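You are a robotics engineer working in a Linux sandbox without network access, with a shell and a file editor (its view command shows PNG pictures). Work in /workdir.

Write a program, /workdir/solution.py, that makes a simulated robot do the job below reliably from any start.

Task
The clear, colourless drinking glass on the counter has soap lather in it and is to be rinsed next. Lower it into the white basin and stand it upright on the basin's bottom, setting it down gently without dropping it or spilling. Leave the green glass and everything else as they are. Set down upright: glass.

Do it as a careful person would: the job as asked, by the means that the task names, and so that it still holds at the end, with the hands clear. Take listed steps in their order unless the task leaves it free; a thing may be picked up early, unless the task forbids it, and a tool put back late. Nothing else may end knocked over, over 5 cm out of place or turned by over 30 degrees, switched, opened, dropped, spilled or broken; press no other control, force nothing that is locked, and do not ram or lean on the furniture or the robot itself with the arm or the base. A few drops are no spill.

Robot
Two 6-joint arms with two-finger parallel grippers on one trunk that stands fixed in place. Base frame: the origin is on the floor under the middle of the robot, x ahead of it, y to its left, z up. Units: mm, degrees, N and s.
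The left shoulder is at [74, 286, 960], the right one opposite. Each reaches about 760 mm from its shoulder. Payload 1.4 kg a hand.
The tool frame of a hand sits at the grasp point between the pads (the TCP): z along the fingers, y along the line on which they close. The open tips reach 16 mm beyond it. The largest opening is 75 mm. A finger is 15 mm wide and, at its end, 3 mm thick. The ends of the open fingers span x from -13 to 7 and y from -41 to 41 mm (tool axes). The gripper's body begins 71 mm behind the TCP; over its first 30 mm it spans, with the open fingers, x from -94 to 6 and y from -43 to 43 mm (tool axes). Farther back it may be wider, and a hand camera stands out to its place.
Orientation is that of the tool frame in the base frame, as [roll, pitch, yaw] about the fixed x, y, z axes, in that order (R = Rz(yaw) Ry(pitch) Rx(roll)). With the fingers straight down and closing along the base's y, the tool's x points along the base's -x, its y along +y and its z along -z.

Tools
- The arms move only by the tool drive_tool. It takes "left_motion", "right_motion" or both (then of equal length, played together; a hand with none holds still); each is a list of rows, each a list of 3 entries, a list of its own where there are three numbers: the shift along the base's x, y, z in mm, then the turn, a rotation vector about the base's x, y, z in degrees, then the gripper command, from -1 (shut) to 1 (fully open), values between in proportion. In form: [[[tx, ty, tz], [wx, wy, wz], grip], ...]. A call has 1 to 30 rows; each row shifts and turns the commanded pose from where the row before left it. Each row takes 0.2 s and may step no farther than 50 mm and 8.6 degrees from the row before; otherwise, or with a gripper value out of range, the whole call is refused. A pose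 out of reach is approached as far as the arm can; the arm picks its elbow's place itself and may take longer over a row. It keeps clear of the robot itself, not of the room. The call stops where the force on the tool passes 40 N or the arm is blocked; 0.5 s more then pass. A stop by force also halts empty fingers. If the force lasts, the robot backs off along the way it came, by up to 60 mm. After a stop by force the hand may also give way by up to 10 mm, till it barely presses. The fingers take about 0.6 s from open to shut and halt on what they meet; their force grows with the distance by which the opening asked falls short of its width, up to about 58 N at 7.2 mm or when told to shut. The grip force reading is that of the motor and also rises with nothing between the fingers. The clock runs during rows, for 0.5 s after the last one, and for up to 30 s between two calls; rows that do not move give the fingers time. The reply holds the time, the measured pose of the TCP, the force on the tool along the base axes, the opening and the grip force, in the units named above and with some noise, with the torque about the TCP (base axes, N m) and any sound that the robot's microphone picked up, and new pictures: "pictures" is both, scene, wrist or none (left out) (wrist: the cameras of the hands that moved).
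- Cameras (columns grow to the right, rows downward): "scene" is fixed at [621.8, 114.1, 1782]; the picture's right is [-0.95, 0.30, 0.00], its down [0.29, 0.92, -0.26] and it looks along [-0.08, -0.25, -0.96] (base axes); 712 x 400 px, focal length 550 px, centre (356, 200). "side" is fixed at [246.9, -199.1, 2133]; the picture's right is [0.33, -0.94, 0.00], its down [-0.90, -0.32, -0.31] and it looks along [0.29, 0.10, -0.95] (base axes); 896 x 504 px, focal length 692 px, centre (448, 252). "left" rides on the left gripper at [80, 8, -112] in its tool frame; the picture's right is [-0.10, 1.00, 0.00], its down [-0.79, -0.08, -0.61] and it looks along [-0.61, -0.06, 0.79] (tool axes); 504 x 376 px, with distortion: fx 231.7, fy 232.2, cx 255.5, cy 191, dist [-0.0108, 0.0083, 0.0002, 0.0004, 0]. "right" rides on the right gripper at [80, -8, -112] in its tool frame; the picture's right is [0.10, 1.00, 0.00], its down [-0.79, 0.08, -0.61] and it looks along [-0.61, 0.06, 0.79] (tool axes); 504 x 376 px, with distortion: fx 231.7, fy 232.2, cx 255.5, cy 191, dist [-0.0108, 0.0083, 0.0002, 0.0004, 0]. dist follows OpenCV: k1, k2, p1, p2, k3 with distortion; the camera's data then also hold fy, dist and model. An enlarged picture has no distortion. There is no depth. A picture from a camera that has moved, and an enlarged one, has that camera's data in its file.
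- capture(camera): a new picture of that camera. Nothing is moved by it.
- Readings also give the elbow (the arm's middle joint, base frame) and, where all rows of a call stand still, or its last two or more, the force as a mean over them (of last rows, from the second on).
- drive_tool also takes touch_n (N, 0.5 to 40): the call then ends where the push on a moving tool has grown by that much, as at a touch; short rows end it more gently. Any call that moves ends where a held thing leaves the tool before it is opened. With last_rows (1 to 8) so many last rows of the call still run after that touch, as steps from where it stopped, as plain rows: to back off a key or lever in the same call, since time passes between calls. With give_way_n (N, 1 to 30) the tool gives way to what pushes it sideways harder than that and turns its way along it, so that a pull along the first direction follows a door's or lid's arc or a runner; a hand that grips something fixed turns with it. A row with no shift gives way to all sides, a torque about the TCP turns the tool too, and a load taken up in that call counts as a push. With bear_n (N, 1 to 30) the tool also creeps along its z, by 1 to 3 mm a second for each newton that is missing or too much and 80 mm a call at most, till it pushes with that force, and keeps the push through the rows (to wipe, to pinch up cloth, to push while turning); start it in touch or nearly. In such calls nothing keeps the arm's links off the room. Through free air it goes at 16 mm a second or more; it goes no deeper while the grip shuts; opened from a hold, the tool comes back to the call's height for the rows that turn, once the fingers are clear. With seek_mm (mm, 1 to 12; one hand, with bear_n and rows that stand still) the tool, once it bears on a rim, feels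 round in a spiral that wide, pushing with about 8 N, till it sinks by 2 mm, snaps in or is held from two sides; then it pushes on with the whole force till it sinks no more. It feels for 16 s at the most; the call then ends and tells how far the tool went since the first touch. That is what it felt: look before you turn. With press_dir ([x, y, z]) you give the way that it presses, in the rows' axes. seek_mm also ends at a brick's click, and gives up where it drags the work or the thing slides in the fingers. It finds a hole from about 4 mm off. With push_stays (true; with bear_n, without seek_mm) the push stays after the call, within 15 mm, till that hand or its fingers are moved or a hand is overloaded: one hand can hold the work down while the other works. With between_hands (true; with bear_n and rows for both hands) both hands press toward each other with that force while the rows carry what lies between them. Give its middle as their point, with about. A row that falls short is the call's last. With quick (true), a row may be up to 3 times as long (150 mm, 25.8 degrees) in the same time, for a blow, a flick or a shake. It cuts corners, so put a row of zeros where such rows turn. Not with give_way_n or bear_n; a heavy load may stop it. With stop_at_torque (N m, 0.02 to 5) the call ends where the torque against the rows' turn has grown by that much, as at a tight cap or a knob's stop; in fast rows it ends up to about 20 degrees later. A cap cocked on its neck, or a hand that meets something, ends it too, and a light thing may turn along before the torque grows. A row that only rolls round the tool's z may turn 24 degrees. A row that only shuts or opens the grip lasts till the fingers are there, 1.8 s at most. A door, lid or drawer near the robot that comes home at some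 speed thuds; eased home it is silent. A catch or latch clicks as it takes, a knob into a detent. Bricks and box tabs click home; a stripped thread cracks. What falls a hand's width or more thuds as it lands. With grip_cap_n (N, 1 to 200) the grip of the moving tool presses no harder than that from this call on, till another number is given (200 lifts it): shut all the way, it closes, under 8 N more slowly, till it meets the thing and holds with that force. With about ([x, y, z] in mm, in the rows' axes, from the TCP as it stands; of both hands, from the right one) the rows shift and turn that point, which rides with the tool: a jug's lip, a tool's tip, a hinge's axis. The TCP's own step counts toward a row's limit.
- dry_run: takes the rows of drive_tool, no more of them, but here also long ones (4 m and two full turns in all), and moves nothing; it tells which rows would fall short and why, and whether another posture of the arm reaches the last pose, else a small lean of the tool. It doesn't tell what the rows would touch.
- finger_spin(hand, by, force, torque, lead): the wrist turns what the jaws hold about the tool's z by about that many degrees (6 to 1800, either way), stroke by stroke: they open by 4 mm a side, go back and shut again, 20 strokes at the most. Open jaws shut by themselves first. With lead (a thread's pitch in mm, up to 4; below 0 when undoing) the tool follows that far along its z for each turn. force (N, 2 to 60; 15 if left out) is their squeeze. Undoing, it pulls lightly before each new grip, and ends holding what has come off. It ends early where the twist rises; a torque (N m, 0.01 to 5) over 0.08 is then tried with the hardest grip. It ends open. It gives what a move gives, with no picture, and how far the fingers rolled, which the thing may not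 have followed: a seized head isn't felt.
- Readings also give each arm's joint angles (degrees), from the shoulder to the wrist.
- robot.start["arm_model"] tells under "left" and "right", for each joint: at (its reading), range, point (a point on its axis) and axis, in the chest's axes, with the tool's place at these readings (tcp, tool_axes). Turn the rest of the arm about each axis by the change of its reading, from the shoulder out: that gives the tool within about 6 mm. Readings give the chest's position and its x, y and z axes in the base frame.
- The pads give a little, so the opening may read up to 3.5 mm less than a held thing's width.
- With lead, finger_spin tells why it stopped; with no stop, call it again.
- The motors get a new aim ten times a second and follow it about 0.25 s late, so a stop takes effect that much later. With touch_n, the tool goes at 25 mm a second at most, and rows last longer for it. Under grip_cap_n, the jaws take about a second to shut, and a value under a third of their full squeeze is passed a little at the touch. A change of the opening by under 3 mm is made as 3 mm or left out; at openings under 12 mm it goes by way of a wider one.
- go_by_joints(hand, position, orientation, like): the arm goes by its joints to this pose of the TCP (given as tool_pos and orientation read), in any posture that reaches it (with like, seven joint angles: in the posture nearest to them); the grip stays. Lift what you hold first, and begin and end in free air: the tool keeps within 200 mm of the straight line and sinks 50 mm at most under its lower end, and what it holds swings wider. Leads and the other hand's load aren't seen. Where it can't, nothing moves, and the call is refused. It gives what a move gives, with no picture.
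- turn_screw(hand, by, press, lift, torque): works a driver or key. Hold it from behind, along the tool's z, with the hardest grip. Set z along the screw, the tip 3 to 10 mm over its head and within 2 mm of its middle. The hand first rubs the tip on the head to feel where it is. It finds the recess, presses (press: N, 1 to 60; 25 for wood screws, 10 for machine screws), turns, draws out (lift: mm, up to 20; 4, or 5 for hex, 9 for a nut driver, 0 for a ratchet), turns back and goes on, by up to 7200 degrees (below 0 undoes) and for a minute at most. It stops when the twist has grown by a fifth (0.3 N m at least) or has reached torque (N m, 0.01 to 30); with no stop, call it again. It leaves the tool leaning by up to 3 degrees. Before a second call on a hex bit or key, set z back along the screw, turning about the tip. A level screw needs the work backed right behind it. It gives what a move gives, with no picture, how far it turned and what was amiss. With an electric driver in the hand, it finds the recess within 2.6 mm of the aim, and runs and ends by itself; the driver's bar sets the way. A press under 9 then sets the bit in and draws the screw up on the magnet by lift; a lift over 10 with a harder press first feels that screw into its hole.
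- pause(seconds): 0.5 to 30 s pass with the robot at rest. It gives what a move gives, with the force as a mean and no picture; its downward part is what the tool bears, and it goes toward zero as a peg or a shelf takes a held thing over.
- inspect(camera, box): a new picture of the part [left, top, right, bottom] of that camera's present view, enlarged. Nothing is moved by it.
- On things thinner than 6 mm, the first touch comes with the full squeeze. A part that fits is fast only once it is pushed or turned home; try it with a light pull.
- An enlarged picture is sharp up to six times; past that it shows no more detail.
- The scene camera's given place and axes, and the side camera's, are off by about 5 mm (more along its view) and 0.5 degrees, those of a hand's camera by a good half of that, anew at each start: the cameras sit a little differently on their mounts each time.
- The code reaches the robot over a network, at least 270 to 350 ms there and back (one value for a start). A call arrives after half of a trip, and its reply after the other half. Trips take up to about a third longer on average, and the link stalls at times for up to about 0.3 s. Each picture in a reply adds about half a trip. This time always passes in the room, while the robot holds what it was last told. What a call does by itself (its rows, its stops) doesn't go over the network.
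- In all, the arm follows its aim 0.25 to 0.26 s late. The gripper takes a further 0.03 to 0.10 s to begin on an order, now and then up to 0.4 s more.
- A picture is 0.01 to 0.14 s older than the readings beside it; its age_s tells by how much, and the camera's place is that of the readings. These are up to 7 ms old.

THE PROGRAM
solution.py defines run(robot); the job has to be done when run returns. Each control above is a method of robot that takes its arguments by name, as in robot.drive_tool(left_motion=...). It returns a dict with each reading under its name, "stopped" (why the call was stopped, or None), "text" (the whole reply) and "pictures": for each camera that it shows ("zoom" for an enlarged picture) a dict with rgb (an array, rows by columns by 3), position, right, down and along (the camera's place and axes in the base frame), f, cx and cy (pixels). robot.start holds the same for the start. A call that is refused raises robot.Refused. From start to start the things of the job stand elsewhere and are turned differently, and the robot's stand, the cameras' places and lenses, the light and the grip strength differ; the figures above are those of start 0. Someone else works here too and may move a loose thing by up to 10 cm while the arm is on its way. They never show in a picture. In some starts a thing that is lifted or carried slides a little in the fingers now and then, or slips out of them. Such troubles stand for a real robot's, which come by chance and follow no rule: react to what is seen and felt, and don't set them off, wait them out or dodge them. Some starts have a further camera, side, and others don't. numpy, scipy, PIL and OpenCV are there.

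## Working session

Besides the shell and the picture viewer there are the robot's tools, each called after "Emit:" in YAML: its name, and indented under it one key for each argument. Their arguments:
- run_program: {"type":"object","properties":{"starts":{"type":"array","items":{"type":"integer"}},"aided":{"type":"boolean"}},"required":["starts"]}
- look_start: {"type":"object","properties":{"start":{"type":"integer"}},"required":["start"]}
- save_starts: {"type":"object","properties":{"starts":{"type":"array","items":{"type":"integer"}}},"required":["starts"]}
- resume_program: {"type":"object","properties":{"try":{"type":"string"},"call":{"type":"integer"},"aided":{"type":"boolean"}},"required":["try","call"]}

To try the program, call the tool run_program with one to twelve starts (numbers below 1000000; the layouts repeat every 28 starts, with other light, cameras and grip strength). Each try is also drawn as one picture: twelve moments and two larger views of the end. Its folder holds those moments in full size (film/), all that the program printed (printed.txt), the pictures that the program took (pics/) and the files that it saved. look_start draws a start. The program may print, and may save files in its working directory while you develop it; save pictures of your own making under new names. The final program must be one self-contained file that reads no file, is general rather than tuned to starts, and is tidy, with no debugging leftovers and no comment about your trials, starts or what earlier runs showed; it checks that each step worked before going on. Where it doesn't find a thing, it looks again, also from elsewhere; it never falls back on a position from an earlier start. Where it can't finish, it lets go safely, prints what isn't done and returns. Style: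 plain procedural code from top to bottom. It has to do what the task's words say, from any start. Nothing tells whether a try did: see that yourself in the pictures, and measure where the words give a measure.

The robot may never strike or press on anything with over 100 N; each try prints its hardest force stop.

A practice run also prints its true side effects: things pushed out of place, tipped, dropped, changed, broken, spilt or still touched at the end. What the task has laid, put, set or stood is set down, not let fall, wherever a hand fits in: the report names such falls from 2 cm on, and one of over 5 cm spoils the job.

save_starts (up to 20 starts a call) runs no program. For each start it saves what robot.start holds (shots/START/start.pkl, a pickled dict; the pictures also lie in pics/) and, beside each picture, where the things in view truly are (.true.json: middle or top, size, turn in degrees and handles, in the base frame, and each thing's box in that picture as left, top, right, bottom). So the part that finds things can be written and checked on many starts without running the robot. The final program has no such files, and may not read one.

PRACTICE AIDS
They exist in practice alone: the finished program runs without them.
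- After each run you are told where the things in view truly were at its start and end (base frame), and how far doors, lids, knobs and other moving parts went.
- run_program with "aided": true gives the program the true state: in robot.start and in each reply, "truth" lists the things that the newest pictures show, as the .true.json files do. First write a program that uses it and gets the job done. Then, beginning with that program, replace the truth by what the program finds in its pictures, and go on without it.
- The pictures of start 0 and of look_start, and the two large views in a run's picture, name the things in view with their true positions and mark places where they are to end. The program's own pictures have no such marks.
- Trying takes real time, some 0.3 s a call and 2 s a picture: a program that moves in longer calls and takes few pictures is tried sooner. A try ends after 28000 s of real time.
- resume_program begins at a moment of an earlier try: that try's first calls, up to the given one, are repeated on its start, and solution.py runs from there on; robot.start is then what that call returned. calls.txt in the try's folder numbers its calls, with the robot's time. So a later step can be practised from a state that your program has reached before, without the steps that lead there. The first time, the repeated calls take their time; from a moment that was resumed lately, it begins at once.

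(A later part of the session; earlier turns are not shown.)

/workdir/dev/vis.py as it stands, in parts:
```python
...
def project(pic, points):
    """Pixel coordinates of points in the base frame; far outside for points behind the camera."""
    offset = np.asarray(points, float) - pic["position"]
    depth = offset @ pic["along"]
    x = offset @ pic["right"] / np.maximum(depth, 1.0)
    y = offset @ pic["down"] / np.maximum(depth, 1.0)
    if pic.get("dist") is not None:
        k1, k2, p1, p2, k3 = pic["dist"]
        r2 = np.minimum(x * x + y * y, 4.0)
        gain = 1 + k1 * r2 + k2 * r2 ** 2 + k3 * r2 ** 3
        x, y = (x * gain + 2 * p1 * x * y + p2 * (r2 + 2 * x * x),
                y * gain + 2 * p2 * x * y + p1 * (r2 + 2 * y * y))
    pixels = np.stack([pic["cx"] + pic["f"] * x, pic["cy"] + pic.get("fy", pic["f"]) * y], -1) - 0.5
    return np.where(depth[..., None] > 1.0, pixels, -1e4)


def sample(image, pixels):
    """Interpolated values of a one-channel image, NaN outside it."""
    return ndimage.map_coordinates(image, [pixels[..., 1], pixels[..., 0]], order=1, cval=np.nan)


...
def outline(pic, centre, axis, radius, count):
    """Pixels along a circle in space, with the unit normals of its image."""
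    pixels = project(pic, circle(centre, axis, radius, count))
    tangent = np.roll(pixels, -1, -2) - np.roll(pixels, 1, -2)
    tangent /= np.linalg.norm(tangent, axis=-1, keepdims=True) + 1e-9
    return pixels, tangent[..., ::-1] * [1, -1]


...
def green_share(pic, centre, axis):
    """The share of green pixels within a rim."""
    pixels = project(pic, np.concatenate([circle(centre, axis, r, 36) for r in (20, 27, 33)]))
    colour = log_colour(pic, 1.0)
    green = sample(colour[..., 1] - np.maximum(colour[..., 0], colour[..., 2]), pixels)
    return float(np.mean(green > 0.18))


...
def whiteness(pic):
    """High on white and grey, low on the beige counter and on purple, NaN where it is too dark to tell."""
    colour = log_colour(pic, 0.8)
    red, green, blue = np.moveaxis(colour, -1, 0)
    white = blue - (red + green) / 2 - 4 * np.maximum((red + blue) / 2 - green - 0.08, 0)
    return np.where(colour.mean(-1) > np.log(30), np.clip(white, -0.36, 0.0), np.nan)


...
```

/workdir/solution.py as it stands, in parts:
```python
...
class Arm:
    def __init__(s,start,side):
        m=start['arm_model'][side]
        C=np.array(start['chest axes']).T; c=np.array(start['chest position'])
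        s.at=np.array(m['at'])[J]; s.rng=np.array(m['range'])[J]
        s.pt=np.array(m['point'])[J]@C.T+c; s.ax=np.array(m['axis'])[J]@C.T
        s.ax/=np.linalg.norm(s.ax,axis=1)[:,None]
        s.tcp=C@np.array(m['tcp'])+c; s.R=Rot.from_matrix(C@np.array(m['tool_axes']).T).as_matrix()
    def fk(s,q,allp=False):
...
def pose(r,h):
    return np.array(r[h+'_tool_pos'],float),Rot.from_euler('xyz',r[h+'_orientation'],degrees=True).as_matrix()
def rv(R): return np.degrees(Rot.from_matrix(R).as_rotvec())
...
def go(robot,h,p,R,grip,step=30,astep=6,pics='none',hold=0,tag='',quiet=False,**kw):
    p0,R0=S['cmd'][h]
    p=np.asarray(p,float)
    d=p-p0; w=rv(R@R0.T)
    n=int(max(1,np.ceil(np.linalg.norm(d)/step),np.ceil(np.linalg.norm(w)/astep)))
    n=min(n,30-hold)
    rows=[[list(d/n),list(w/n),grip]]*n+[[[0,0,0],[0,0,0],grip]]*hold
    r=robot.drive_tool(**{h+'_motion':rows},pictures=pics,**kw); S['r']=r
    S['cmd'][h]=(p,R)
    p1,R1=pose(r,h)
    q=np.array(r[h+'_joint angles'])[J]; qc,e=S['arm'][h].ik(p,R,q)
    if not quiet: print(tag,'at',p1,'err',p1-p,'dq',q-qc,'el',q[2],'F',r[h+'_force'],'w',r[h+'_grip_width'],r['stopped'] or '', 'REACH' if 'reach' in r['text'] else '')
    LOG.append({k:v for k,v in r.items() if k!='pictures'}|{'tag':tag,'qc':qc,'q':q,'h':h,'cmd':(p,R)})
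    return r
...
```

```bash
cd /workdir; cat > dev/core.py <<'E'
"""Stand the clear drinking glass upright on the bottom of the white basin.

The glass is wider than the grippers open, so a hand pinches its wall at the rim.
Only the left hand has room at the basin's bottom. A glass beyond its reach is first
brought over by the right hand and stood on the counter in front of the basin.

Lengths are in mm and angles in degrees. The glass is known by the middle of its rim,
the basin by the x, y and yaw of its opening.
"""
from types import SimpleNamespace

import cv2
import numpy as np
from scipy import ndimage, optimize
from scipy.spatial.transform import Rotation

UP = np.array([0.0, 0.0, 1.0])

# Measures of the washstand and the glasses. The basin's own x points away from the robot.
COUNTER_Z = 820.0
SLAB = 14.0
BASIN_HALF = np.array([139.0, 233.0])
BASIN_DEPTH = 138.0
DRAIN = np.array([-39.0, 0.0])
RIM_RADIUS, RIM_HEIGHT = 38.7, 83.0
GREEN_RADIUS, GREEN_HEIGHT = 41.5, 74.0

# The arms and the pinch.
JOINTS = [0, 1, 3, 4, 5, 6]
FRICTION_LAG = np.array([0.25, 0.9, 0.7, 0.4, 0.5, 0.3])
CAMERA_BODY, CAMERA_RADIUS = np.array([86.0, 0.0, -120.0]), 20.0
PINCH_RADIUS, PINCH_DEPTH, WALL_TAPER = 35.5, 9.0, 5.0
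ENTRY_OPENING = 44.0
HOVER = 44.0
CARRY_LIFT = 40.0


class Unfinished(Exception):
    """The job cannot be carried on."""


# ---------------------------------------------------------------- geometry

def turn(vector):
    return Rotation.from_rotvec(vector, degrees=True).as_matrix()


def turn_between(first, second):
    return Rotation.from_matrix(second @ first.T).as_rotvec(degrees=True)


def level_direction(heading):
    return turn(heading * UP)[:, 0]


def tool_axes(heading, slope, lean=0.0):
    """Fingers tipped from straight down by slope towards heading, and leaning sideways by lean."""
    return turn(heading * UP) @ turn([lean, 0, 0]) @ turn([0, -slope, 0]) @ np.diag([-1.0, 1.0, -1.0])


def from_basin(basin, x, y, z):
    return np.array([basin[0], basin[1], z]) + turn(basin[2] * UP) @ [x, y, 0.0]


def to_basin(basin, point):
    return (turn(-basin[2] * UP) @ (point - [basin[0], basin[1], 0.0]))[:2]


def circle(centre, axis, radius, count):
    first = np.cross([0.0, 1.0, 0.0], axis)
    first /= np.linalg.norm(first)
    angles = np.linspace(0, 2 * np.pi, count, endpoint=False)[:, None]
    return np.asarray(centre)[..., None, :] + radius * (np.cos(angles) * first + np.sin(angles) * np.cross(axis, first))


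def level_distance(first, second):
    return np.linalg.norm((np.asarray(first) - second)[..., :2], axis=-1)


# ---------------------------------------------------------------- pictures

def project(pic, points):
    """Pixel coordinates of points in the base frame; far outside for points behind the camera."""
    offset = np.asarray(points, float) - pic["position"]
    depth = offset @ pic["along"]
    x = offset @ pic["right"] / np.maximum(depth, 1.0)
    y = offset @ pic["down"] / np.maximum(depth, 1.0)
    if pic.get("dist") is not None:
        k1, k2, p1, p2, k3 = pic["dist"]
        r2 = np.minimum(x * x + y * y, 4.0)
        gain = 1 + k1 * r2 + k2 * r2 ** 2 + k3 * r2 ** 3
        x, y = (x * gain + 2 * p1 * x * y + p2 * (r2 + 2 * x * x),
                y * gain + 2 * p2 * x * y + p1 * (r2 + 2 * y * y))
    pixels = np.stack([pic["cx"] + pic["f"] * x, pic["cy"] + pic.get("fy", pic["f"]) * y], -1) - 0.5
    return np.where(depth[..., None] > 1.0, pixels, -1e4)


def pixels_per_mm(pic, point):
    return pic["f"] / max((np.asarray(point) - pic["position"]) @ pic["along"], 50.0)


def sample(image, pixels):
    """Interpolated values of a one-channel image, NaN outside it."""
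    return ndimage.map_coordinates(image, [pixels[..., 1], pixels[..., 0]], order=1, cval=np.nan)


def log_colour(pic, blur):
    return np.log(cv2.GaussianBlur(pic["rgb"].astype(np.float32), (0, 0), blur) + 8.0)


def take_picture(rig, camera):
    return rig.robot.capture(camera=camera)["pictures"][camera]


def enlarge(rig, camera, pic, point, reach):
    """An enlarged picture of what lies within reach of a point, or None if that is out of view."""
    middle, half = project(pic, point), reach * pixels_per_mm(pic, point)
    size = pic["rgb"].shape[1::-1]
    low, high = np.maximum(middle - half, 0), np.minimum(middle + half, size)
    if np.any(high - low < half):
        return None
    return rig.robot.inspect(camera=camera, box=[int(v) for v in (*low, *high)])["pictures"]["zoom"]


# ---------------------------------------------------------------- seeing a rim

def outline(pic, centre, axis, radius, count):
    """Pixels along a circle in space, with the unit normals of its image."""
    pixels = project(pic, circle(centre, axis, radius, count))
    tangent = np.roll(pixels, -1, -2) - np.roll(pixels, 1, -2)
    tangent /= np.linalg.norm(tangent, axis=-1, keepdims=True) + 1e-9
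    return pixels, tangent[..., ::-1] * [1, -1]


def line_depth(middle, one, other):
    """How much darker the middle is than both of its sides."""
    return np.maximum(np.minimum(2 * np.minimum(one, other), (one + other) / 2 + middle) - 2 * middle, 0)


def shifted(image, dx, dy):
    return cv2.warpAffine(image, np.float32([[1, 0, dx], [0, 1, dy]]), image.shape[::-1], borderMode=cv2.BORDER_REPLICATE)


def line_maps(pic, scale, slack):
    """For 12 directions, whether a dark line as thin as a rim passes within slack mm of each pixel (0 to 1)."""
    grey = log_colour(pic, max(0.5, 0.45 * scale)).mean(-1)
    gap = max(1.6, 2.2 * scale)
    near = cv2.getStructuringElement(cv2.MORPH_ELLIPSE, (2 * max(1, round(slack * scale)) + 1,) * 2)
    maps = []
    for angle in np.arange(12) * np.pi / 12:
        dx, dy = gap * np.cos(angle), gap * np.sin(angle)
        line = (grey + shifted(grey, -0.6 * dy, 0.6 * dx) + shifted(grey, 0.6 * dy, -0.6 * dx)) / 3
        maps.append(cv2.dilate(np.tanh(line_depth(line, shifted(line, dx, dy), shifted(line, -dx, -dy)) / 0.12), near))
    return np.stack(maps)


def ring_support(maps, pixels, normals):
    """The mean line strength along outlines."""
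    which = np.rint(np.arctan2(normals[..., 1], normals[..., 0]) * 12 / np.pi).astype(int) % 12
    col, row = np.rint(pixels[..., 0]).astype(int), np.rint(pixels[..., 1]).astype(int)
    inside = (col >= 0) & (col < maps.shape[2]) & (row >= 0) & (row < maps.shape[1])
    return (maps[which, row * inside, col * inside] * inside).mean(-1)


def ring_seeds(pic, middle, reach, radius, rises, count):
    """The likeliest places for a level ring within reach of middle, count of them for each rise above it."""
    maps = line_maps(pic, pixels_per_mm(pic, middle), 1.5)
    steps = np.arange(-reach, reach + 0.1, 2.5)
    seeds = []
    for rise in rises:
        grid = middle + np.stack(np.meshgrid(steps, steps, [rise], indexing="ij"), -1)[:, :, 0]
        score = np.array([ring_support(maps, *outline(pic, line, UP, radius, 40)) for line in grid])
        score -= 0.7 * ndimage.uniform_filter(score, 12)
        peaks = np.argwhere(score == ndimage.maximum_filter(score, 7))
        seeds += [grid[i, j] for i, j in peaks[np.argsort(-score[tuple(peaks.T)])[:count]]]
    return seeds


def fit_ring(pic, centre, radius, height_sd, tilt_sd):
    """Fit a ring to the dark line near its outline; height_sd and tilt_sd say how freely it may rise and tip.

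    Gives its centre, its axis and its cover, the share of it that lies on the line."""
    scale = pixels_per_mm(pic, centre)
    grey = log_colour(pic, max(0.5, 0.35 * scale)).mean(-1)
    unit = max(0.8, 0.6 * scale)
    gap = round(2 * max(1.6, 2.2 * scale) / unit)

    def ring(x):
        return centre + x[:3], turn([x[3], x[4], 0.0]) @ UP

    def misses(x):
        return ((project(pic, circle(*ring(x), radius, 120)) - found) * normals).sum(1) / unit

    x = np.zeros(5)
    for width in (7, 4, 3, 2, 2):
        pixels, normals = outline(pic, *ring(x), radius, 120)
        steps = np.arange(-2 * width - gap, 2 * width + gap + 1) * unit / 2
        profile = sample(grey, pixels[:, None] + steps[:, None] * normals[:, None])
        profile = (profile + np.roll(profile, 1, 0) + np.roll(profile, -1, 0)) / 3
        depth = np.nan_to_num(line_depth(profile[:, gap:-gap], profile[:, :-2 * gap], profile[:, 2 * gap:]))
        steps = steps[gap:-gap]
        best = np.argmax(depth * (1 - 0.5 * (steps / steps[-1]) ** 2), 1)
        weight = np.tanh(depth[np.arange(len(best)), best] / 0.08)
        found = pixels + steps[best, None] * normals
        x = optimize.least_squares(lambda x: np.r_[weight * misses(x), x[2] / height_sd, x[3:] / tilt_sd],
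                                   x, loss="cauchy", f_scale=max(0.7, width / 4), max_nfev=15).x
    centre, axis, cover = *ring(x), float(np.mean(weight * (np.abs(misses(x)) < 1.2)))
    return SimpleNamespace(centre=centre, axis=axis, cover=cover)


def green_share(pic, centre):
    """The share of green pixels within a rim."""
    red, green, blue = np.moveaxis(log_colour(pic, 1.0), -1, 0)
    pixels = project(pic, np.concatenate([circle(centre, UP, radius, 36) for radius in (20, 27, 33)]))
    return float(np.mean(sample(green - np.maximum(red, blue), pixels) > 0.18))


def best_ring(pic, middle, reach, radius, from_hand):
    """The best rim within reach of middle. The camera of a hand is less sure of height and tilt."""
    rises, height_sd, tilt_sd = ((-20, -10, 0, 10, 20), 10.0, 5.0) if from_hand else ((0,), 2.0, 0.3)
    seeds = ring_seeds(pic, middle, reach, radius, rises, 2)
    return max((fit_ring(pic, seed, radius, height_sd, tilt_sd) for seed in seeds), key=lambda ring: ring.cover)


# ---------------------------------------------------------------- seeing the basin

def whiteness(pic):
    """High on white and grey, low on the beige counter and on purple, NaN where it is too dark to tell."""
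    colour = log_colour(pic, 0.8)
    red, green, blue = np.moveaxis(colour, -1, 0)
    white = blue - (red + green) / 2 - 4 * np.maximum((red + blue) / 2 - green - 0.08, 0)
    return np.where(colour.mean(-1) > np.log(30), np.clip(white, -0.36, 0.0), np.nan)


def basin_border(pic, basins):
    """Points along the border of the white as this camera sees it, and their inward directions."""
    spots, inward = [], []
    for k in (0, 1):
        for sign in (-1.0, 1.0):
            for place in np.arange(15 - BASIN_HALF[1 - k], BASIN_HALF[1 - k] - 10, 12.0):
                spots.append(np.roll([sign * BASIN_HALF[k], place], k))
                inward.append(np.roll([-sign, 0.0], k))
    frame = np.swapaxes(turn(basins[..., 2:] * UP)[..., :2], -1, -2)
    inward = np.array(inward) @ frame
    points = np.array(spots) @ frame + (basins * [1, 1, 0] + COUNTER_Z * UP)[..., None, :]
    points[..., 2] -= SLAB * (((pic["position"] - points) * inward).sum(-1) > 0)
    return points, inward


def basin_contrast(pic, white, basins, margin):
    """The share of each basin's border that is white inside and beige outside."""
    points, inward = basin_border(pic, basins)
    outside, inside, deep = (sample(white, project(pic, points + k * inward)) for k in (-margin, margin, 60.0))
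    inside = np.where(deep + 0.05 < inside, deep + 0.05, inside)
    return np.nan_to_num(np.tanh((inside - outside) / 0.12)).mean(-1)


def fit_basin(pic, white, xs, ys):
    """The best basin among those with their middle at xs and ys, refined, and the contrast along its border."""
    basins = np.stack(np.meshgrid(xs, ys, [-8.0, 0.0, 8.0]), -1).reshape(-1, 3)
    basin = basins[np.argmax(basin_contrast(pic, white, basins, 14.0))]
    for step, margin in ((4.0, 8.0), (2.0, 4.0), (1.0, 2.5)):
        basins = basin + np.stack(np.meshgrid(*[np.arange(-4, 5) * step] * 3), -1).reshape(-1, 3) * [1, 1, 0.3]
        basin = basins[np.argmax(basin_contrast(pic, white, basins, margin))]
    return basin, float(basin_contrast(pic, white, basin, 6.0))


def mask_hand(white, pic, tcp, axes):
    """Blank out the shut fingers and the gripper's body in the picture of that hand."""
    fingers = [[x, y * w, z] for y in (-1, 1) for x, w, z in ((7, 5, 20), (-13, 5, 20), (7, 32, -55), (-94, 32, -55))]
    body = [[x, y, z] for y in (-50, 50) for x in (10, -94) for z in (-55, -130)]
    mask = np.zeros(white.shape, np.uint8)
    for part in (fingers, body):
        cv2.fillConvexPoly(mask, cv2.convexHull(project(pic, tcp + np.array(part) @ axes.T).astype(np.int32)), 1)
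    return np.where(cv2.dilate(mask, np.ones((15, 15), np.uint8)) > 0, np.nan, white)


def fit_basin_from_hand(pic, tcp, axes, guess):
    """The basin as the readings of this hand place it, and the share of its border that was seen.

    The hand is turned a little differently than it reads, so that turn about the TCP is fitted as well."""
    white = mask_hand(whiteness(pic), pic, tcp, axes)
    near = np.arange(-72, 73, 12.0)
    basin, _ = fit_basin(pic, white, guess[0] + near, guess[1] + near)

    def border(x, inset):
        points, inward = basin_border(pic, basin + [x[0], x[1], 0.0])
        return project(pic, tcp + (points + inset * inward + x[2] * UP - tcp) @ turn(x[3:]))

    def misses(x):
        return ((border(x, 0.0) - found) * normals).sum(1)

    x = np.zeros(6)
    for width in (24, 12, 6, 4):
        pixels = border(x, 0.0)
        along = np.gradient(pixels, axis=0)
        normals = border(x, 5.0) - pixels
        normals /= np.linalg.norm(normals, axis=1, keepdims=True) + 1e-9
        steps = np.arange(-width - 3, width + 3.1, 0.5)
        profile = sample(white, pixels[:, None] + steps[:, None] * normals[:, None])
        rise = np.nan_to_num(profile[:, 12:] - profile[:, :-12] + profile[:, 8:-4] - profile[:, 4:-8])
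        best = np.argmax(rise, 1)
        weight = np.clip(rise[np.arange(len(best)), best] / 0.15 - 0.5, 0, 1)
        found = pixels + steps[6:-6][best, None] * normals
        x = optimize.least_squares(lambda x: np.r_[weight * misses(x), x[2] / 4.0, x[3:] / 5.0],
                                   x, loss="cauchy", f_scale=width / 4).x
    print("DBG basin fit", basin, x)
    return np.array([basin[0] + x[0], basin[1] + x[1], guess[2]]), float(np.mean(weight * (np.abs(misses(x)) < 2)))


# ---------------------------------------------------------------- arms

def read_pose(rig, hand):
    axes = Rotation.from_euler("xyz", rig.now[hand + "_orientation"], degrees=True).as_matrix()
    return np.array(rig.now[hand + "_tool_pos"], float), axes


def read_joints(rig, hand):
    return np.array(rig.now[hand + "_joint angles"], float)[JOINTS]


def make_rig(robot):
    """Everything that is kept from call to call: the last readings, and each arm's model and last command."""
    start = robot.start
    rig = SimpleNamespace(robot=robot, now=start, arms={}, holding=None,
                          cameras=[name for name in ("scene", "side") if name in start["pictures"]])
    chest, origin = np.array(start["chest axes"], float).T, np.array(start["chest position"], float)
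    for hand in ("left", "right"):
        model = start["arm_model"][hand]
        axes = np.array(model["axis"], float)[JOINTS] @ chest.T
        rig.arms[hand] = SimpleNamespace(
            at=np.array(model["at"], float)[JOINTS], limits=np.array(model["range"], float)[JOINTS],
            points=np.array(model["point"], float)[JOINTS] @ chest.T + origin,
            axes=axes / np.linalg.norm(axes, axis=1, keepdims=True),
            tcp=chest @ model["tcp"] + origin,
            tool=Rotation.from_matrix(chest @ np.array(model["tool_axes"], float).T).as_matrix(),
            home=read_pose(rig, hand), aim=read_pose(rig, hand), opening=start[hand + "_grip_width"],
            sense=np.zeros(6), sag=np.zeros(6))
    return rig


def forward(arm, joints):
    """The TCP and the tool's axes at these joint angles, and how they change with each joint."""
    rotation, shift, points, axes = np.eye(3), np.zeros(3), [], []
    for point, axis, step in zip(arm.points, arm.axes, turn(arm.axes * (joints - arm.at)[:, None])):
        points.append(rotation @ point + shift)
        axes.append(rotation @ axis)
        shift, rotation = shift + rotation @ (point - step @ point), rotation @ step
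    tcp = rotation @ arm.tcp + shift
    return tcp, rotation @ arm.tool, np.vstack([np.radians(np.cross(axes, tcp - points).T), 5 * np.transpose(axes)])


def inverse(arm, pose, joints):
    """The joint angles for a pose, searched from the given ones, or None if it is out of reach."""
    limits = arm.limits + [3.0, -3.0]
    limits[2, 0] = 20.0
    for _ in range(30):
        tcp, axes, jacobian = forward(arm, joints)
        miss = np.r_[pose[0] - tcp, 5 * turn_between(axes, pose[1])]
        if np.linalg.norm(miss) < 0.1:
            return joints
        step = np.linalg.solve(jacobian.T @ jacobian + 0.01 * np.eye(6), jacobian.T @ miss)
        joints = np.clip(joints + step * min(1.0, 20 / np.abs(step).max()), *limits.T)
    return None


def in_reach(arm, pose, bend):
    """Whether the arm gets to the pose with its elbow still bent by that much."""
    joints = inverse(arm, pose, arm.at)
    return joints is not None and joints[2] >= bend


def azimuth(arm, point):
    return np.degrees(np.arctan2(*(point - arm.points[0])[1::-1]))


def drive(rig, hand, aims, openings=None):
    """Command one pose per row, and an opening with each. False if the robot stopped on the way."""
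    arm = rig.arms[hand]
    openings = openings or [arm.opening] * len(aims)
    for first in range(0, len(aims), 30):
        rows = []
        for aim, opening in zip(aims[first:first + 30], openings[first:]):
            shift, twist = aim[0] - arm.aim[0], turn_between(arm.aim[1], aim[1])
            shift, twist = shift * 49 / max(49, np.linalg.norm(shift)), twist * 8.4 / max(8.4, np.linalg.norm(twist))
            rows.append([shift.tolist(), twist.tolist(), float(np.clip(opening / 37.5 - 1, -1, 1))])
            arm.aim, arm.opening = (arm.aim[0] + shift, turn(twist) @ arm.aim[1]), opening
        rig.now = rig.robot.drive_tool(**{hand + "_motion": rows}, pictures="none")
        if rig.now["stopped"]:
            arm.aim, arm.sense = read_pose(rig, hand), np.zeros(6)
            return False
    return True


def move(rig, hand, poses, speed):
    """Go through poses on straight lines. The command leads each joint by what friction and sag take from it."""
    arm = rig.arms[hand]
    last, joints, aims = read_pose(rig, hand), read_joints(rig, hand), []
    for pose in poses:
        shift, twist = pose[0] - last[0], turn_between(last[1], pose[1])
        count = int(np.ceil(max(np.linalg.norm(shift) / (0.2 * speed), np.linalg.norm(twist) / 4.0, 1.0)))
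        for share in np.arange(1, count + 1) / count:
            wanted = inverse(arm, (last[0] + share * shift, turn(share * twist) @ last[1]), joints)
            if wanted is not None:
                arm.sense = np.clip(arm.sense + (wanted - joints) / 0.2, -1, 1)
                joints = wanted
                aims.append(forward(arm, joints + FRICTION_LAG * arm.sense + arm.sag)[:2])
        last = pose
    if wanted is None:
        raise Unfinished(f"the {hand} hand cannot reach {np.round(last[0])}")
    if not drive(rig, hand, aims + aims[-1:]):
        return False
    arm.sag = np.clip(arm.sag + 0.5 * np.clip(joints - read_joints(rig, hand), -1.5, 1.5), -3, 3)
    return True


def settle(rig, hand, pose, speed, tolerance):
    """Go to a pose and correct until the hand reads within the tolerance. False if it does not get there."""
    for _ in range(5):
        if not move(rig, hand, [pose], speed):
            return False
        miss = np.linalg.norm(read_pose(rig, hand)[0] - pose[0])
        if miss < tolerance:
            break
    return miss < tolerance + 3


def set_opening(rig, hand, opening, step=8.0):
    arm = rig.arms[hand]
    count = int(np.ceil(abs(opening - arm.opening) / step))
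    openings = list(np.linspace(arm.opening, opening, count + 1)[1:]) + [opening] * 3
    drive(rig, hand, [arm.aim] * len(openings), openings)


def travel(rig, hand, pose):
    """Take an empty hand to a pose by a way that lies well above the glasses."""
    safe = COUNTER_Z + RIM_HEIGHT + 75
    tcp, axes = read_pose(rig, hand)
    poses = [pose]
    if pose[0][2] < safe:
        poses.insert(0, (pose[0] + (safe - pose[0][2]) * (UP - 0.6 * pose[1][:, 2] * [1, 1, 0]), pose[1]))
    if tcp[2] < safe:
        poses.insert(0, (tcp + (safe - tcp[2]) * (UP - 0.6 * axes[:, 2] * [1, 1, 0]), axes))
    if not move(rig, hand, poses, 160):
        raise Unfinished(f"the {hand} hand was stopped on its way: {rig.now['stopped']}")


def step_aside(rig, hand):
    """Take a hand back in front of its own shoulder, where it leaves room to the other."""
    arm = rig.arms[hand]
    travel(rig, hand, (arm.points[0] * [1, 1, 0] + [210.0, 0.0, COUNTER_Z + 180], tool_axes(0, 0)))


# ---------------------------------------------------------------- finding things

def locate_basin(pictures):
    """The basin from the fixed cameras, or None."""
    fits = []
    for pic in pictures.values():
        basin, contrast = fit_basin(pic, whiteness(pic), np.arange(400, 901, 12.0), np.arange(-400, 501, 12.0))
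        if contrast > 0.28:
            fits.append((contrast * pic["along"][2] ** 2, basin))
    return max(fits, key=lambda fit: fit[0])[1] if fits else None


def locate_glasses(rig, pictures):
    """The rims of the clear and the green glass on the counter from the fixed cameras; None for one not seen."""
    middle = np.array([600.0, -100.0, COUNTER_Z + RIM_HEIGHT])
    clear = green = None
    for camera, pic in sorted(pictures.items(), key=lambda item: item[1]["along"][2]):
        for seed in ring_seeds(pic, middle, 450, RIM_RADIUS, (0,), 5):
            is_green = green_share(pic, seed) > 0.25
            if (green if is_green else clear) is not None or seed[0] > 880:
                continue
            zoom = enlarge(rig, camera, pic, seed, 85)
            if zoom is None:
                continue
            if is_green:
                ring = best_ring(zoom, seed + (GREEN_HEIGHT - RIM_HEIGHT) * UP, 35, GREEN_RADIUS, False)
                green = ring.centre if ring.cover > 0.4 else None
            else:
                ring = best_ring(zoom, seed, 15, RIM_RADIUS, False)
                clear = ring.centre if ring.cover > 0.6 and green_share(zoom, ring.centre) < 0.2 else None
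            print("DBG seed", camera, seed, is_green, ring, green_share(zoom, ring.centre))
    return clear, green


def measure_basin(rig, basin):
    """Look down on the basin with the left hand, which is to work in it."""
    set_opening(rig, "left", 0.0, 25.0)
    pose = from_basin(basin, -BASIN_HALF[0] - 50, 0, COUNTER_Z + 215), tool_axes(basin[2], 14)
    travel(rig, "left", pose)
    seen, share = fit_basin_from_hand(take_picture(rig, "left"), *read_pose(rig, "left"), basin)
    print("DBG basin", basin, seen, share)
    return seen if share > 0.4 else basin


# ---------------------------------------------------------------- planning

def pinch_pose(rim, pinch):
    """The pose of a hand that pinches the wall on its left (side 1) or right (side -1)."""
    ahead, left = level_direction(pinch.heading), level_direction(pinch.heading + 90)
    tcp = rim + pinch.side * PINCH_RADIUS * left + 2.0 * ahead - PINCH_DEPTH * UP
    return tcp, tool_axes(pinch.heading, pinch.slope, -pinch.side * WALL_TAPER)


def raised(pose, height):
    return pose[0] + height * UP, pose[1]


def plan_basin(rig, basin):
    """The place beside the drain, and the left hand's pinch there, that leave most room to camera and elbow."""
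    arm, plans = rig.arms["left"], []
    for x, y in ((10, 55), (0, 62), (-10, 68)):
        rim = from_basin(basin, x, y, COUNTER_Z - BASIN_DEPTH + RIM_HEIGHT)
        for slope in range(42, 64, 3):
            for heading in range(-75, -44, 5):
                pinch = SimpleNamespace(heading=heading + basin[2], slope=slope, side=-1)
                tcp, axes = pinch_pose(rim, pinch)
                room = np.min(BASIN_HALF - [0, 15] - np.abs(to_basin(basin, tcp + axes @ CAMERA_BODY))) - CAMERA_RADIUS
                joints = inverse(arm, (tcp, axes), arm.at) if room > 15 else None
                if joints is not None and joints[2] > 30:
                    plans.append((min(room, 1.5 * (joints[2] - 17), 40) - 0.8 * slope, rim, pinch, room, joints))
    if not plans:
        raise Unfinished("the left hand cannot reach the basin's bottom")
    print("DBG plan", max(plans, key=lambda plan: plan[0]))
    return max(plans, key=lambda plan: plan[0])[1:3]


def room_beside_green(pose, side, green):
    """How far the outer finger, the camera and the gripper's body stay from the green glass."""
    if green is None:
        return np.inf
    parts = [[0, side * 26, 16], [7, side * 34, -20], [7, side * 50, -55], CAMERA_BODY + [CAMERA_RADIUS, 0, 0]]
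    points = pose[0] + np.array(parts) @ pose[1].T
    return np.min(np.hypot(np.maximum(level_distance(points, green) - GREEN_RADIUS - 2, 0),
                           np.maximum(points[:, 2] - green[2], 0)))


def plan_pinch(rig, hand, rim, green, heading, slopes, sides):
    """The pinch nearest to the wanted heading that is in easy reach and clear of the green glass, or None."""
    arm = rig.arms[hand]
    options = [(abs(swing) + 2 * k + 40 * j, SimpleNamespace(heading=heading + swing, slope=slope, side=side))
               for swing in range(-45, 46, 15) for k, slope in enumerate(slopes) for j, side in enumerate(sides)]
    for room in (18, 8):
        for _, pinch in sorted(options, key=lambda option: option[0]):
            pose = pinch_pose(rim, pinch)
            if (room_beside_green(pose, pinch.side, green) > room and in_reach(arm, pose, 40)
                    and in_reach(arm, raised(pose, HOVER), 33)):
                return pinch
    return None


def plan_route(start, goal, green, basin):
    """Corners of a way over the counter, round the green glass and the basin's corner, and the lift it needs."""
    x0, y0 = to_basin(basin, start)
    lane = to_basin(basin, goal)[0]
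    corner = from_basin(basin, lane, max(y0, -BASIN_HALF[1] - 10), start[2])
    for x in np.arange(max(x0, lane), lane - 1, -20.0):
        route = [from_basin(basin, x, y0, start[2]), corner, goal]
        line = np.concatenate([np.linspace(a, b, 30) for a, b in zip([start] + route, route)])
        if green is None or level_distance(line, green).min() > min(115, level_distance(start, green) - 1):
            return route, CARRY_LIFT
    return [corner, goal], GREEN_HEIGHT + 25


# ---------------------------------------------------------------- handling the glass

def look_pose(arm, rim, heading, slope):
    """A pose from which the hand's camera looks down on the rim from some way off."""
    for back in (40, 55, 70, 85, 100, 130):
        pose = rim - back * level_direction(heading) + 90 * UP, tool_axes(heading, slope)
        if in_reach(arm, pose, 30):
            break
    return pose


def see_glass(rig, hand, rim, reach):
    """The clear glass near rim in a new picture of this hand, or None.

    The glass stands upright, so the tilt of its rim tells how the hand is turned beyond its reading."""
    pic = take_picture(rig, hand)
    ring = best_ring(pic, rim, reach, RIM_RADIUS, True)
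    tcp = read_pose(rig, hand)[0]
    error = turn(np.degrees(np.cross(ring.axis, UP)))
    centre = tcp + error @ (ring.centre - tcp)
    print("DBG see", hand, "want", rim, "got", centre, "tilt", np.degrees(ring.axis[:2]), "cover", ring.cover, green_share(pic, ring.centre))
    if ring.cover < 0.55 or ring.axis[2] < np.cos(np.radians(12)) or abs(centre[2] - rim[2]) > 25:
        return None
    return SimpleNamespace(rim=centre, error=error)


def has_glass(rig, hand):
    return 1.5 < rig.now[hand + "_grip_width"] < 16


def take_glass(rig, hand, rim, pinch):
    """Close in on the glass by the hand's camera and pinch it. Gives the hold, or None with the hand clear."""
    arm = rig.arms[hand]
    set_opening(rig, hand, ENTRY_OPENING, 25.0)
    travel(rig, hand, look_pose(arm, rim, pinch.heading, pinch.slope - 7))
    seen = see_glass(rig, hand, rim, 60)
    if seen is None:
        return None
    error = seen.error
    for _ in range(3):
        tcp, axes = pinch_pose(seen.rim, pinch)
        pose = tcp, error.T @ axes
        settle(rig, hand, raised(pose, HOVER), 80, 3.0)
        before, seen = seen, see_glass(rig, hand, seen.rim, 25)
        if seen is None:
            return None
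        if np.linalg.norm(seen.rim - before.rim) < 6:
            break
    pose = pinch_pose(seen.rim, pinch)[0], pose[1]
    settle(rig, hand, raised(pose, 28), 40, 3.0)
    if settle(rig, hand, pose, 30, 2.5):
        set_opening(rig, hand, 0.0)
        if has_glass(rig, hand):
            rig.holding = hand
            tcp, axes = read_pose(rig, hand)
            return SimpleNamespace(pinch=pinch, rim=seen.rim, error=error, tcp=tcp, sag=arm.sag.copy(),
                                   width=rig.now[hand + "_grip_width"])
    let_go(rig, hand)
    return None


def held_pose(hold, rim, heading):
    """The pose that holds the glass upright with its rim at the given place."""
    spin = turn((heading - hold.pinch.heading) * UP)
    return rim + spin @ (hold.tcp - hold.rim), spin @ hold.error.T @ pinch_pose(rim, hold.pinch)[1]


def lower_to_rest(rig, hand, pose):
    """Lower the hand in small steps until it follows no more. Gives how far above pose that is, or None."""
    arm = rig.arms[hand]
    heights = [read_pose(rig, hand)[0][2]]
    while len(heights) < 25 and heights[-1] > pose[0][2] - 25:
        if not drive(rig, hand, [raised(arm.aim, -2.5), raised(arm.aim, -5.0), raised(arm.aim, -5.0)]):
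            break
        heights.append(read_pose(rig, hand)[0][2])
        if len(heights) > 4 and heights[-5] - heights[-1] < 4.5:
            return heights[-1] - pose[0][2]
    return None


def let_go(rig, hand):
    """Take the push off the hand, open it gently and draw it up out of the glass."""
    arm = rig.arms[hand]
    pose = read_pose(rig, hand)
    arm.sense = np.zeros(6)
    drive(rig, hand, [forward(arm, read_joints(rig, hand) + arm.sag)[:2]] * 2)
    set_opening(rig, hand, ENTRY_OPENING, 5.0)
    rig.holding = None
    settle(rig, hand, raised(pose, HOVER + 6), 40, 6.0)


def relay(rig, rim, green, basin):
    """Bring the glass with the right hand to the counter in front of the basin. Gives where it was left."""
    arm = rig.arms["right"]
    goal = from_basin(basin, -BASIN_HALF[0] - 64, 0, rim[2])
    pinch = plan_pinch(rig, "right", rim, green, azimuth(arm, rim), range(42, 64, 3), (1, -1))
    print("DBG pinch", pinch)
    if pinch is None:
        raise Unfinished("no hand can take hold of the glass where it stands")
    hold = take_glass(rig, "right", rim, pinch)
    if hold is None:
        return None
    goal[2] = hold.rim[2]
    route, lift = plan_route(hold.rim, goal, green, basin)
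    print("DBG route", route, lift)
    settle(rig, "right", held_pose(hold, hold.rim + lift * UP, pinch.heading), 50, 6.0)
    for point in route:
        move(rig, "right", [held_pose(hold, point + lift * UP, azimuth(arm, point))], 100)
    pose = held_pose(hold, goal, azimuth(arm, goal))
    settle(rig, "right", raised(pose, 22), 50, 6.0)
    print("DBG rest", lower_to_rest(rig, "right", pose))
    arm.sag = hold.sag
    let_go(rig, "right")
    step_aside(rig, "right")
    return goal


def put_in_basin(rig, rim, pinch, goal, final, basin):
    arm = rig.arms["left"]
    hold = take_glass(rig, "left", rim, pinch)
    if hold is None:
        return None
    settle(rig, "left", held_pose(hold, hold.rim + 25 * UP, pinch.heading), 50, 6.0)
    goal = goal + (hold.rim[2] - COUNTER_Z - RIM_HEIGHT) * UP
    x, y = to_basin(basin, goal)
    pose = held_pose(hold, goal, final.heading)
    move(rig, "left", [held_pose(hold, from_basin(basin, -BASIN_HALF[0] + 70, y, hold.rim[2] + 25), final.heading),
                       held_pose(hold, from_basin(basin, x, y, hold.rim[2] - 20), final.heading)], 100)
    move(rig, "left", [raised(pose, 60)], 80)
    settle(rig, "left", raised(pose, 25), 50, 5.0)
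    print("DBG rest", lower_to_rest(rig, "left", pose))
    take_picture(rig, "left")
    arm.sag = hold.sag
    let_go(rig, "left")
    move(rig, "left", [raised(pose, 75)], 60)
    see_glass(rig, "left", goal, 40)
    move(rig, "left", [raised(pose, 125)], 60)
    see_glass(rig, "left", goal, 40)
    step_aside(rig, "left")
    return goal


def run(robot):
    rig = make_rig(robot)
    pictures = {camera: robot.start["pictures"][camera] for camera in rig.cameras}
    basin = locate_basin(pictures)
    rim, green = locate_glasses(rig, pictures)
    basin = measure_basin(rig, basin)
    goal, final = plan_basin(rig, basin)
    step_aside(rig, "left")
    for _ in range(6):
        pinch = plan_pinch(rig, "left", rim, green, final.heading + 15, [final.slope], [final.side])
        print("DBG left pinch", pinch)
        if pinch is None:
            rim = relay(rig, rim, green, basin)
        else:
            rim = put_in_basin(rig, rim, pinch, goal, final, basin)
            if rim is not None:
                return
        if rim is None:
            for hand in ("left", "right"):
                step_aside(rig, hand)
            rim, green = locate_glasses(rig, {camera: take_picture(rig, camera) for camera in rig.cameras})
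E
cat > dev/wrap.py <<'E'


# ======== development wrapper ========
import pickle, builtins, io, traceback, time as _time
np.set_printoptions(precision=1, suppress=True, linewidth=250)
_LOG = []; _OUT = []
def print(*a, **k):
    s = io.StringIO(); builtins.print(*a, file=s); _OUT.append(s.getvalue()); _LOG.append(('print', s.getvalue()))
def _glass(r):
    return [(t['centre'], t['tilt'], t['foot_top_z'][0]) for t in r.get('truth') or [] if t['name'] == 'glass' and min(t['size'][:2]) < 82 and t['size'][2] > 78]
class _Spy:
    def __init__(s, robot):
        s.r = robot; s.start = robot.start; s.Refused = robot.Refused; s.n = 0
        if NO_SIDE:
            s.start = dict(robot.start); s.start['pictures'] = {k: v for k, v in robot.start['pictures'].items() if k != 'side'}
    def __getattr__(s, name):
        def f(**kw):
            r = getattr(s.r, name)(**kw); s.n += 1
            _LOG.append((name, kw, {k: v for k, v in r.items() if k != 'pictures'}))
            if name == 'drive_tool':
                h = 'left' if 'left_motion' in kw else 'right'
                who = '<'.join(f.name for f in traceback.extract_stack()[-3:-6:-1])
                print(s.n, f"t{r['clock']:.0f}", h[0], who, len(kw[h + '_motion']), np.array(r[h + '_tool_pos']), 'Fz', r[h + '_force'][2], 'w', r[h + '_grip_width'], 'el', r[h + '_joint angles'][3], _glass(r), r['stopped'] or '', 'REACH' if 'out of reach' in r['text'] else '', r.get('sound') or r.get('heard') or '')
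            else: print(s.n, name, kw.get('camera'), _glass(r))
            return r
        return f
_run = run
def run(robot):
    try: _run(_Spy(robot))
    except Exception: print(traceback.format_exc()); builtins.print(traceback.format_exc()[-400:])
    finally:
        open('trace.txt', 'w').write(''.join(_OUT)); pickle.dump(_LOG, open('log.pkl', 'wb'))
        builtins.print(''.join(l for l in _OUT if not l[0].isdigit() and not l.startswith('DBG'))[-400:])
E
cat > dev/mk.sh <<'E'
#!/bin/bash
cd /workdir; (cat dev/core.py; [ -n "$2" ] && cat $2; cat dev/wrap.py; echo "NO_SIDE = ${1:-False}") > solution.py
E
chmod +x dev/mk.sh; dev/mk.sh; python3 -c "import solution"
```

```text
(no output)
```

Emit:
run_program:
  starts: [0]
  aided: true

```text
start 0: the program ran to its end; ended at 8 s after 3 calls; force stops 0; side effects: none; picture: runs/008_start0/film.png
truly, at the start (base frame, mm): glass middle [706.0, -319.0, 862.0], turned 35.0 degrees; basin middle [667.0, 103.0, 719.0], turned -90.0 degrees; microfibre cloth middle [534.0, -227.0, 827.0], its own corners [[467.0, -148.0, 821.0], [465.0, -161.0, 823.0], [461.0, -159.0, 827.0], [472.0, -151.0, 831.0]], 27% lying open; notice card middle [477.0, -420.0, 820.0], turned -90.0 degrees; glass middle [686.0, -191.0, 857.0], turned -80.0 degrees
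truly, at the end (base frame, mm): glass middle [706.0, -319.0, 862.0], turned 35.0 degrees; basin middle [667.0, 103.0, 719.0], turned -90.0 degrees; microfibre cloth middle [534.0, -227.0, 827.0], its own corners [[467.0, -148.0, 821.0], [465.0, -161.0, 823.0], [461.0, -159.0, 827.0], [472.0, -151.0, 831.0]], 27% lying open; notice card middle [477.0, -420.0, 820.0], turned -90.0 degrees; glass middle [686.0, -191.0, 857.0], turned -80.0 degrees
on.py", line 492, in measure_basin
    travel(rig, "left", pose)
    ~~~~~~^^^^^^^^^^^^^^^^^^^
  File "solution.py", line 444, in travel
    if not move(rig, hand, poses, 160):
           ~~~~^^^^^^^^^^^^^^^^^^^^^^^
  File "solution.py", line 410, in move
    raise Unfinished(f"the {hand} hand cannot reach {np.round(last[0])}")
<run_path>.Unfinished: the left hand cannot reach [ 476.   98. 1035.]

n.py", line 492, in measure_basin
    travel(rig, "left", pose)
    ~~~~~~^^^^^^^^^^^^^^^^^^^
  File "solution.py", line 444, in travel
    if not move(rig, hand, poses, 160):
           ~~~~^^^^^^^^^^^^^^^^^^^^^^^
  File "solution.py", line 410, in move
    raise Unfinished(f"the {hand} hand cannot reach {np.round(last[0])}")
<run_path>.Unfinished: the left hand cannot reach [ 476.   98. 1035.]
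```

```bash
cd /workdir; d=$(ls -d runs/* | tail -1); echo $d; cut -c1-220 $d/trace.txt | sed 's/namespace//; s/array//g'
```

```text
runs/008_start0
1 inspect scene [([706.0, -319.0, 862.0], 0, 820.0)]
DBG seed scene [ 707.5 -315.   903. ] False (centre=([ 709.2, -316.3,  903.6]), axis=([-0.,  0.,  1.]), cover=0.9999992251396179) 0.0
2 inspect scene [([706.0, -319.0, 862.0], 0, 820.0)]
DBG seed scene [ 687.5 -182.5  903. ] True (centre=([ 690.4, -186.1,  898.4]), axis=([-0.,  0.,  1.]), cover=0.9998957514762878) 0.4351851851851852
3 t8 l set_opening<measure_basin<run 6 [270.1  45.8 991.5] Fz 0.6 w 0.0 el 79.5 [([706.0, -319.0, 862.0], 0, 820.0)]   
Traceback (most recent call last):
  File "solution.py", line 758, in run
    try: _run(_Spy(robot))
         ~~~~^^^^^^^^^^^^^
  File "solution.py", line 714, in run
    basin = measure_basin(rig, basin)
  File "solution.py", line 492, in measure_basin
    travel(rig, "left", pose)
    ~~~~~~^^^^^^^^^^^^^^^^^^^
  File "solution.py", line 444, in travel
    if not move(rig, hand, poses, 160):
           ~~~~^^^^^^^^^^^^^^^^^^^^^^^
  File "solution.py", line 410, in move
    raise Unfinished(f"the {hand} hand cannot reach {np.round(last[0])}")
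<run_path>.Unfinished: the left hand cannot reach [ 476.   98. 1035.]
```

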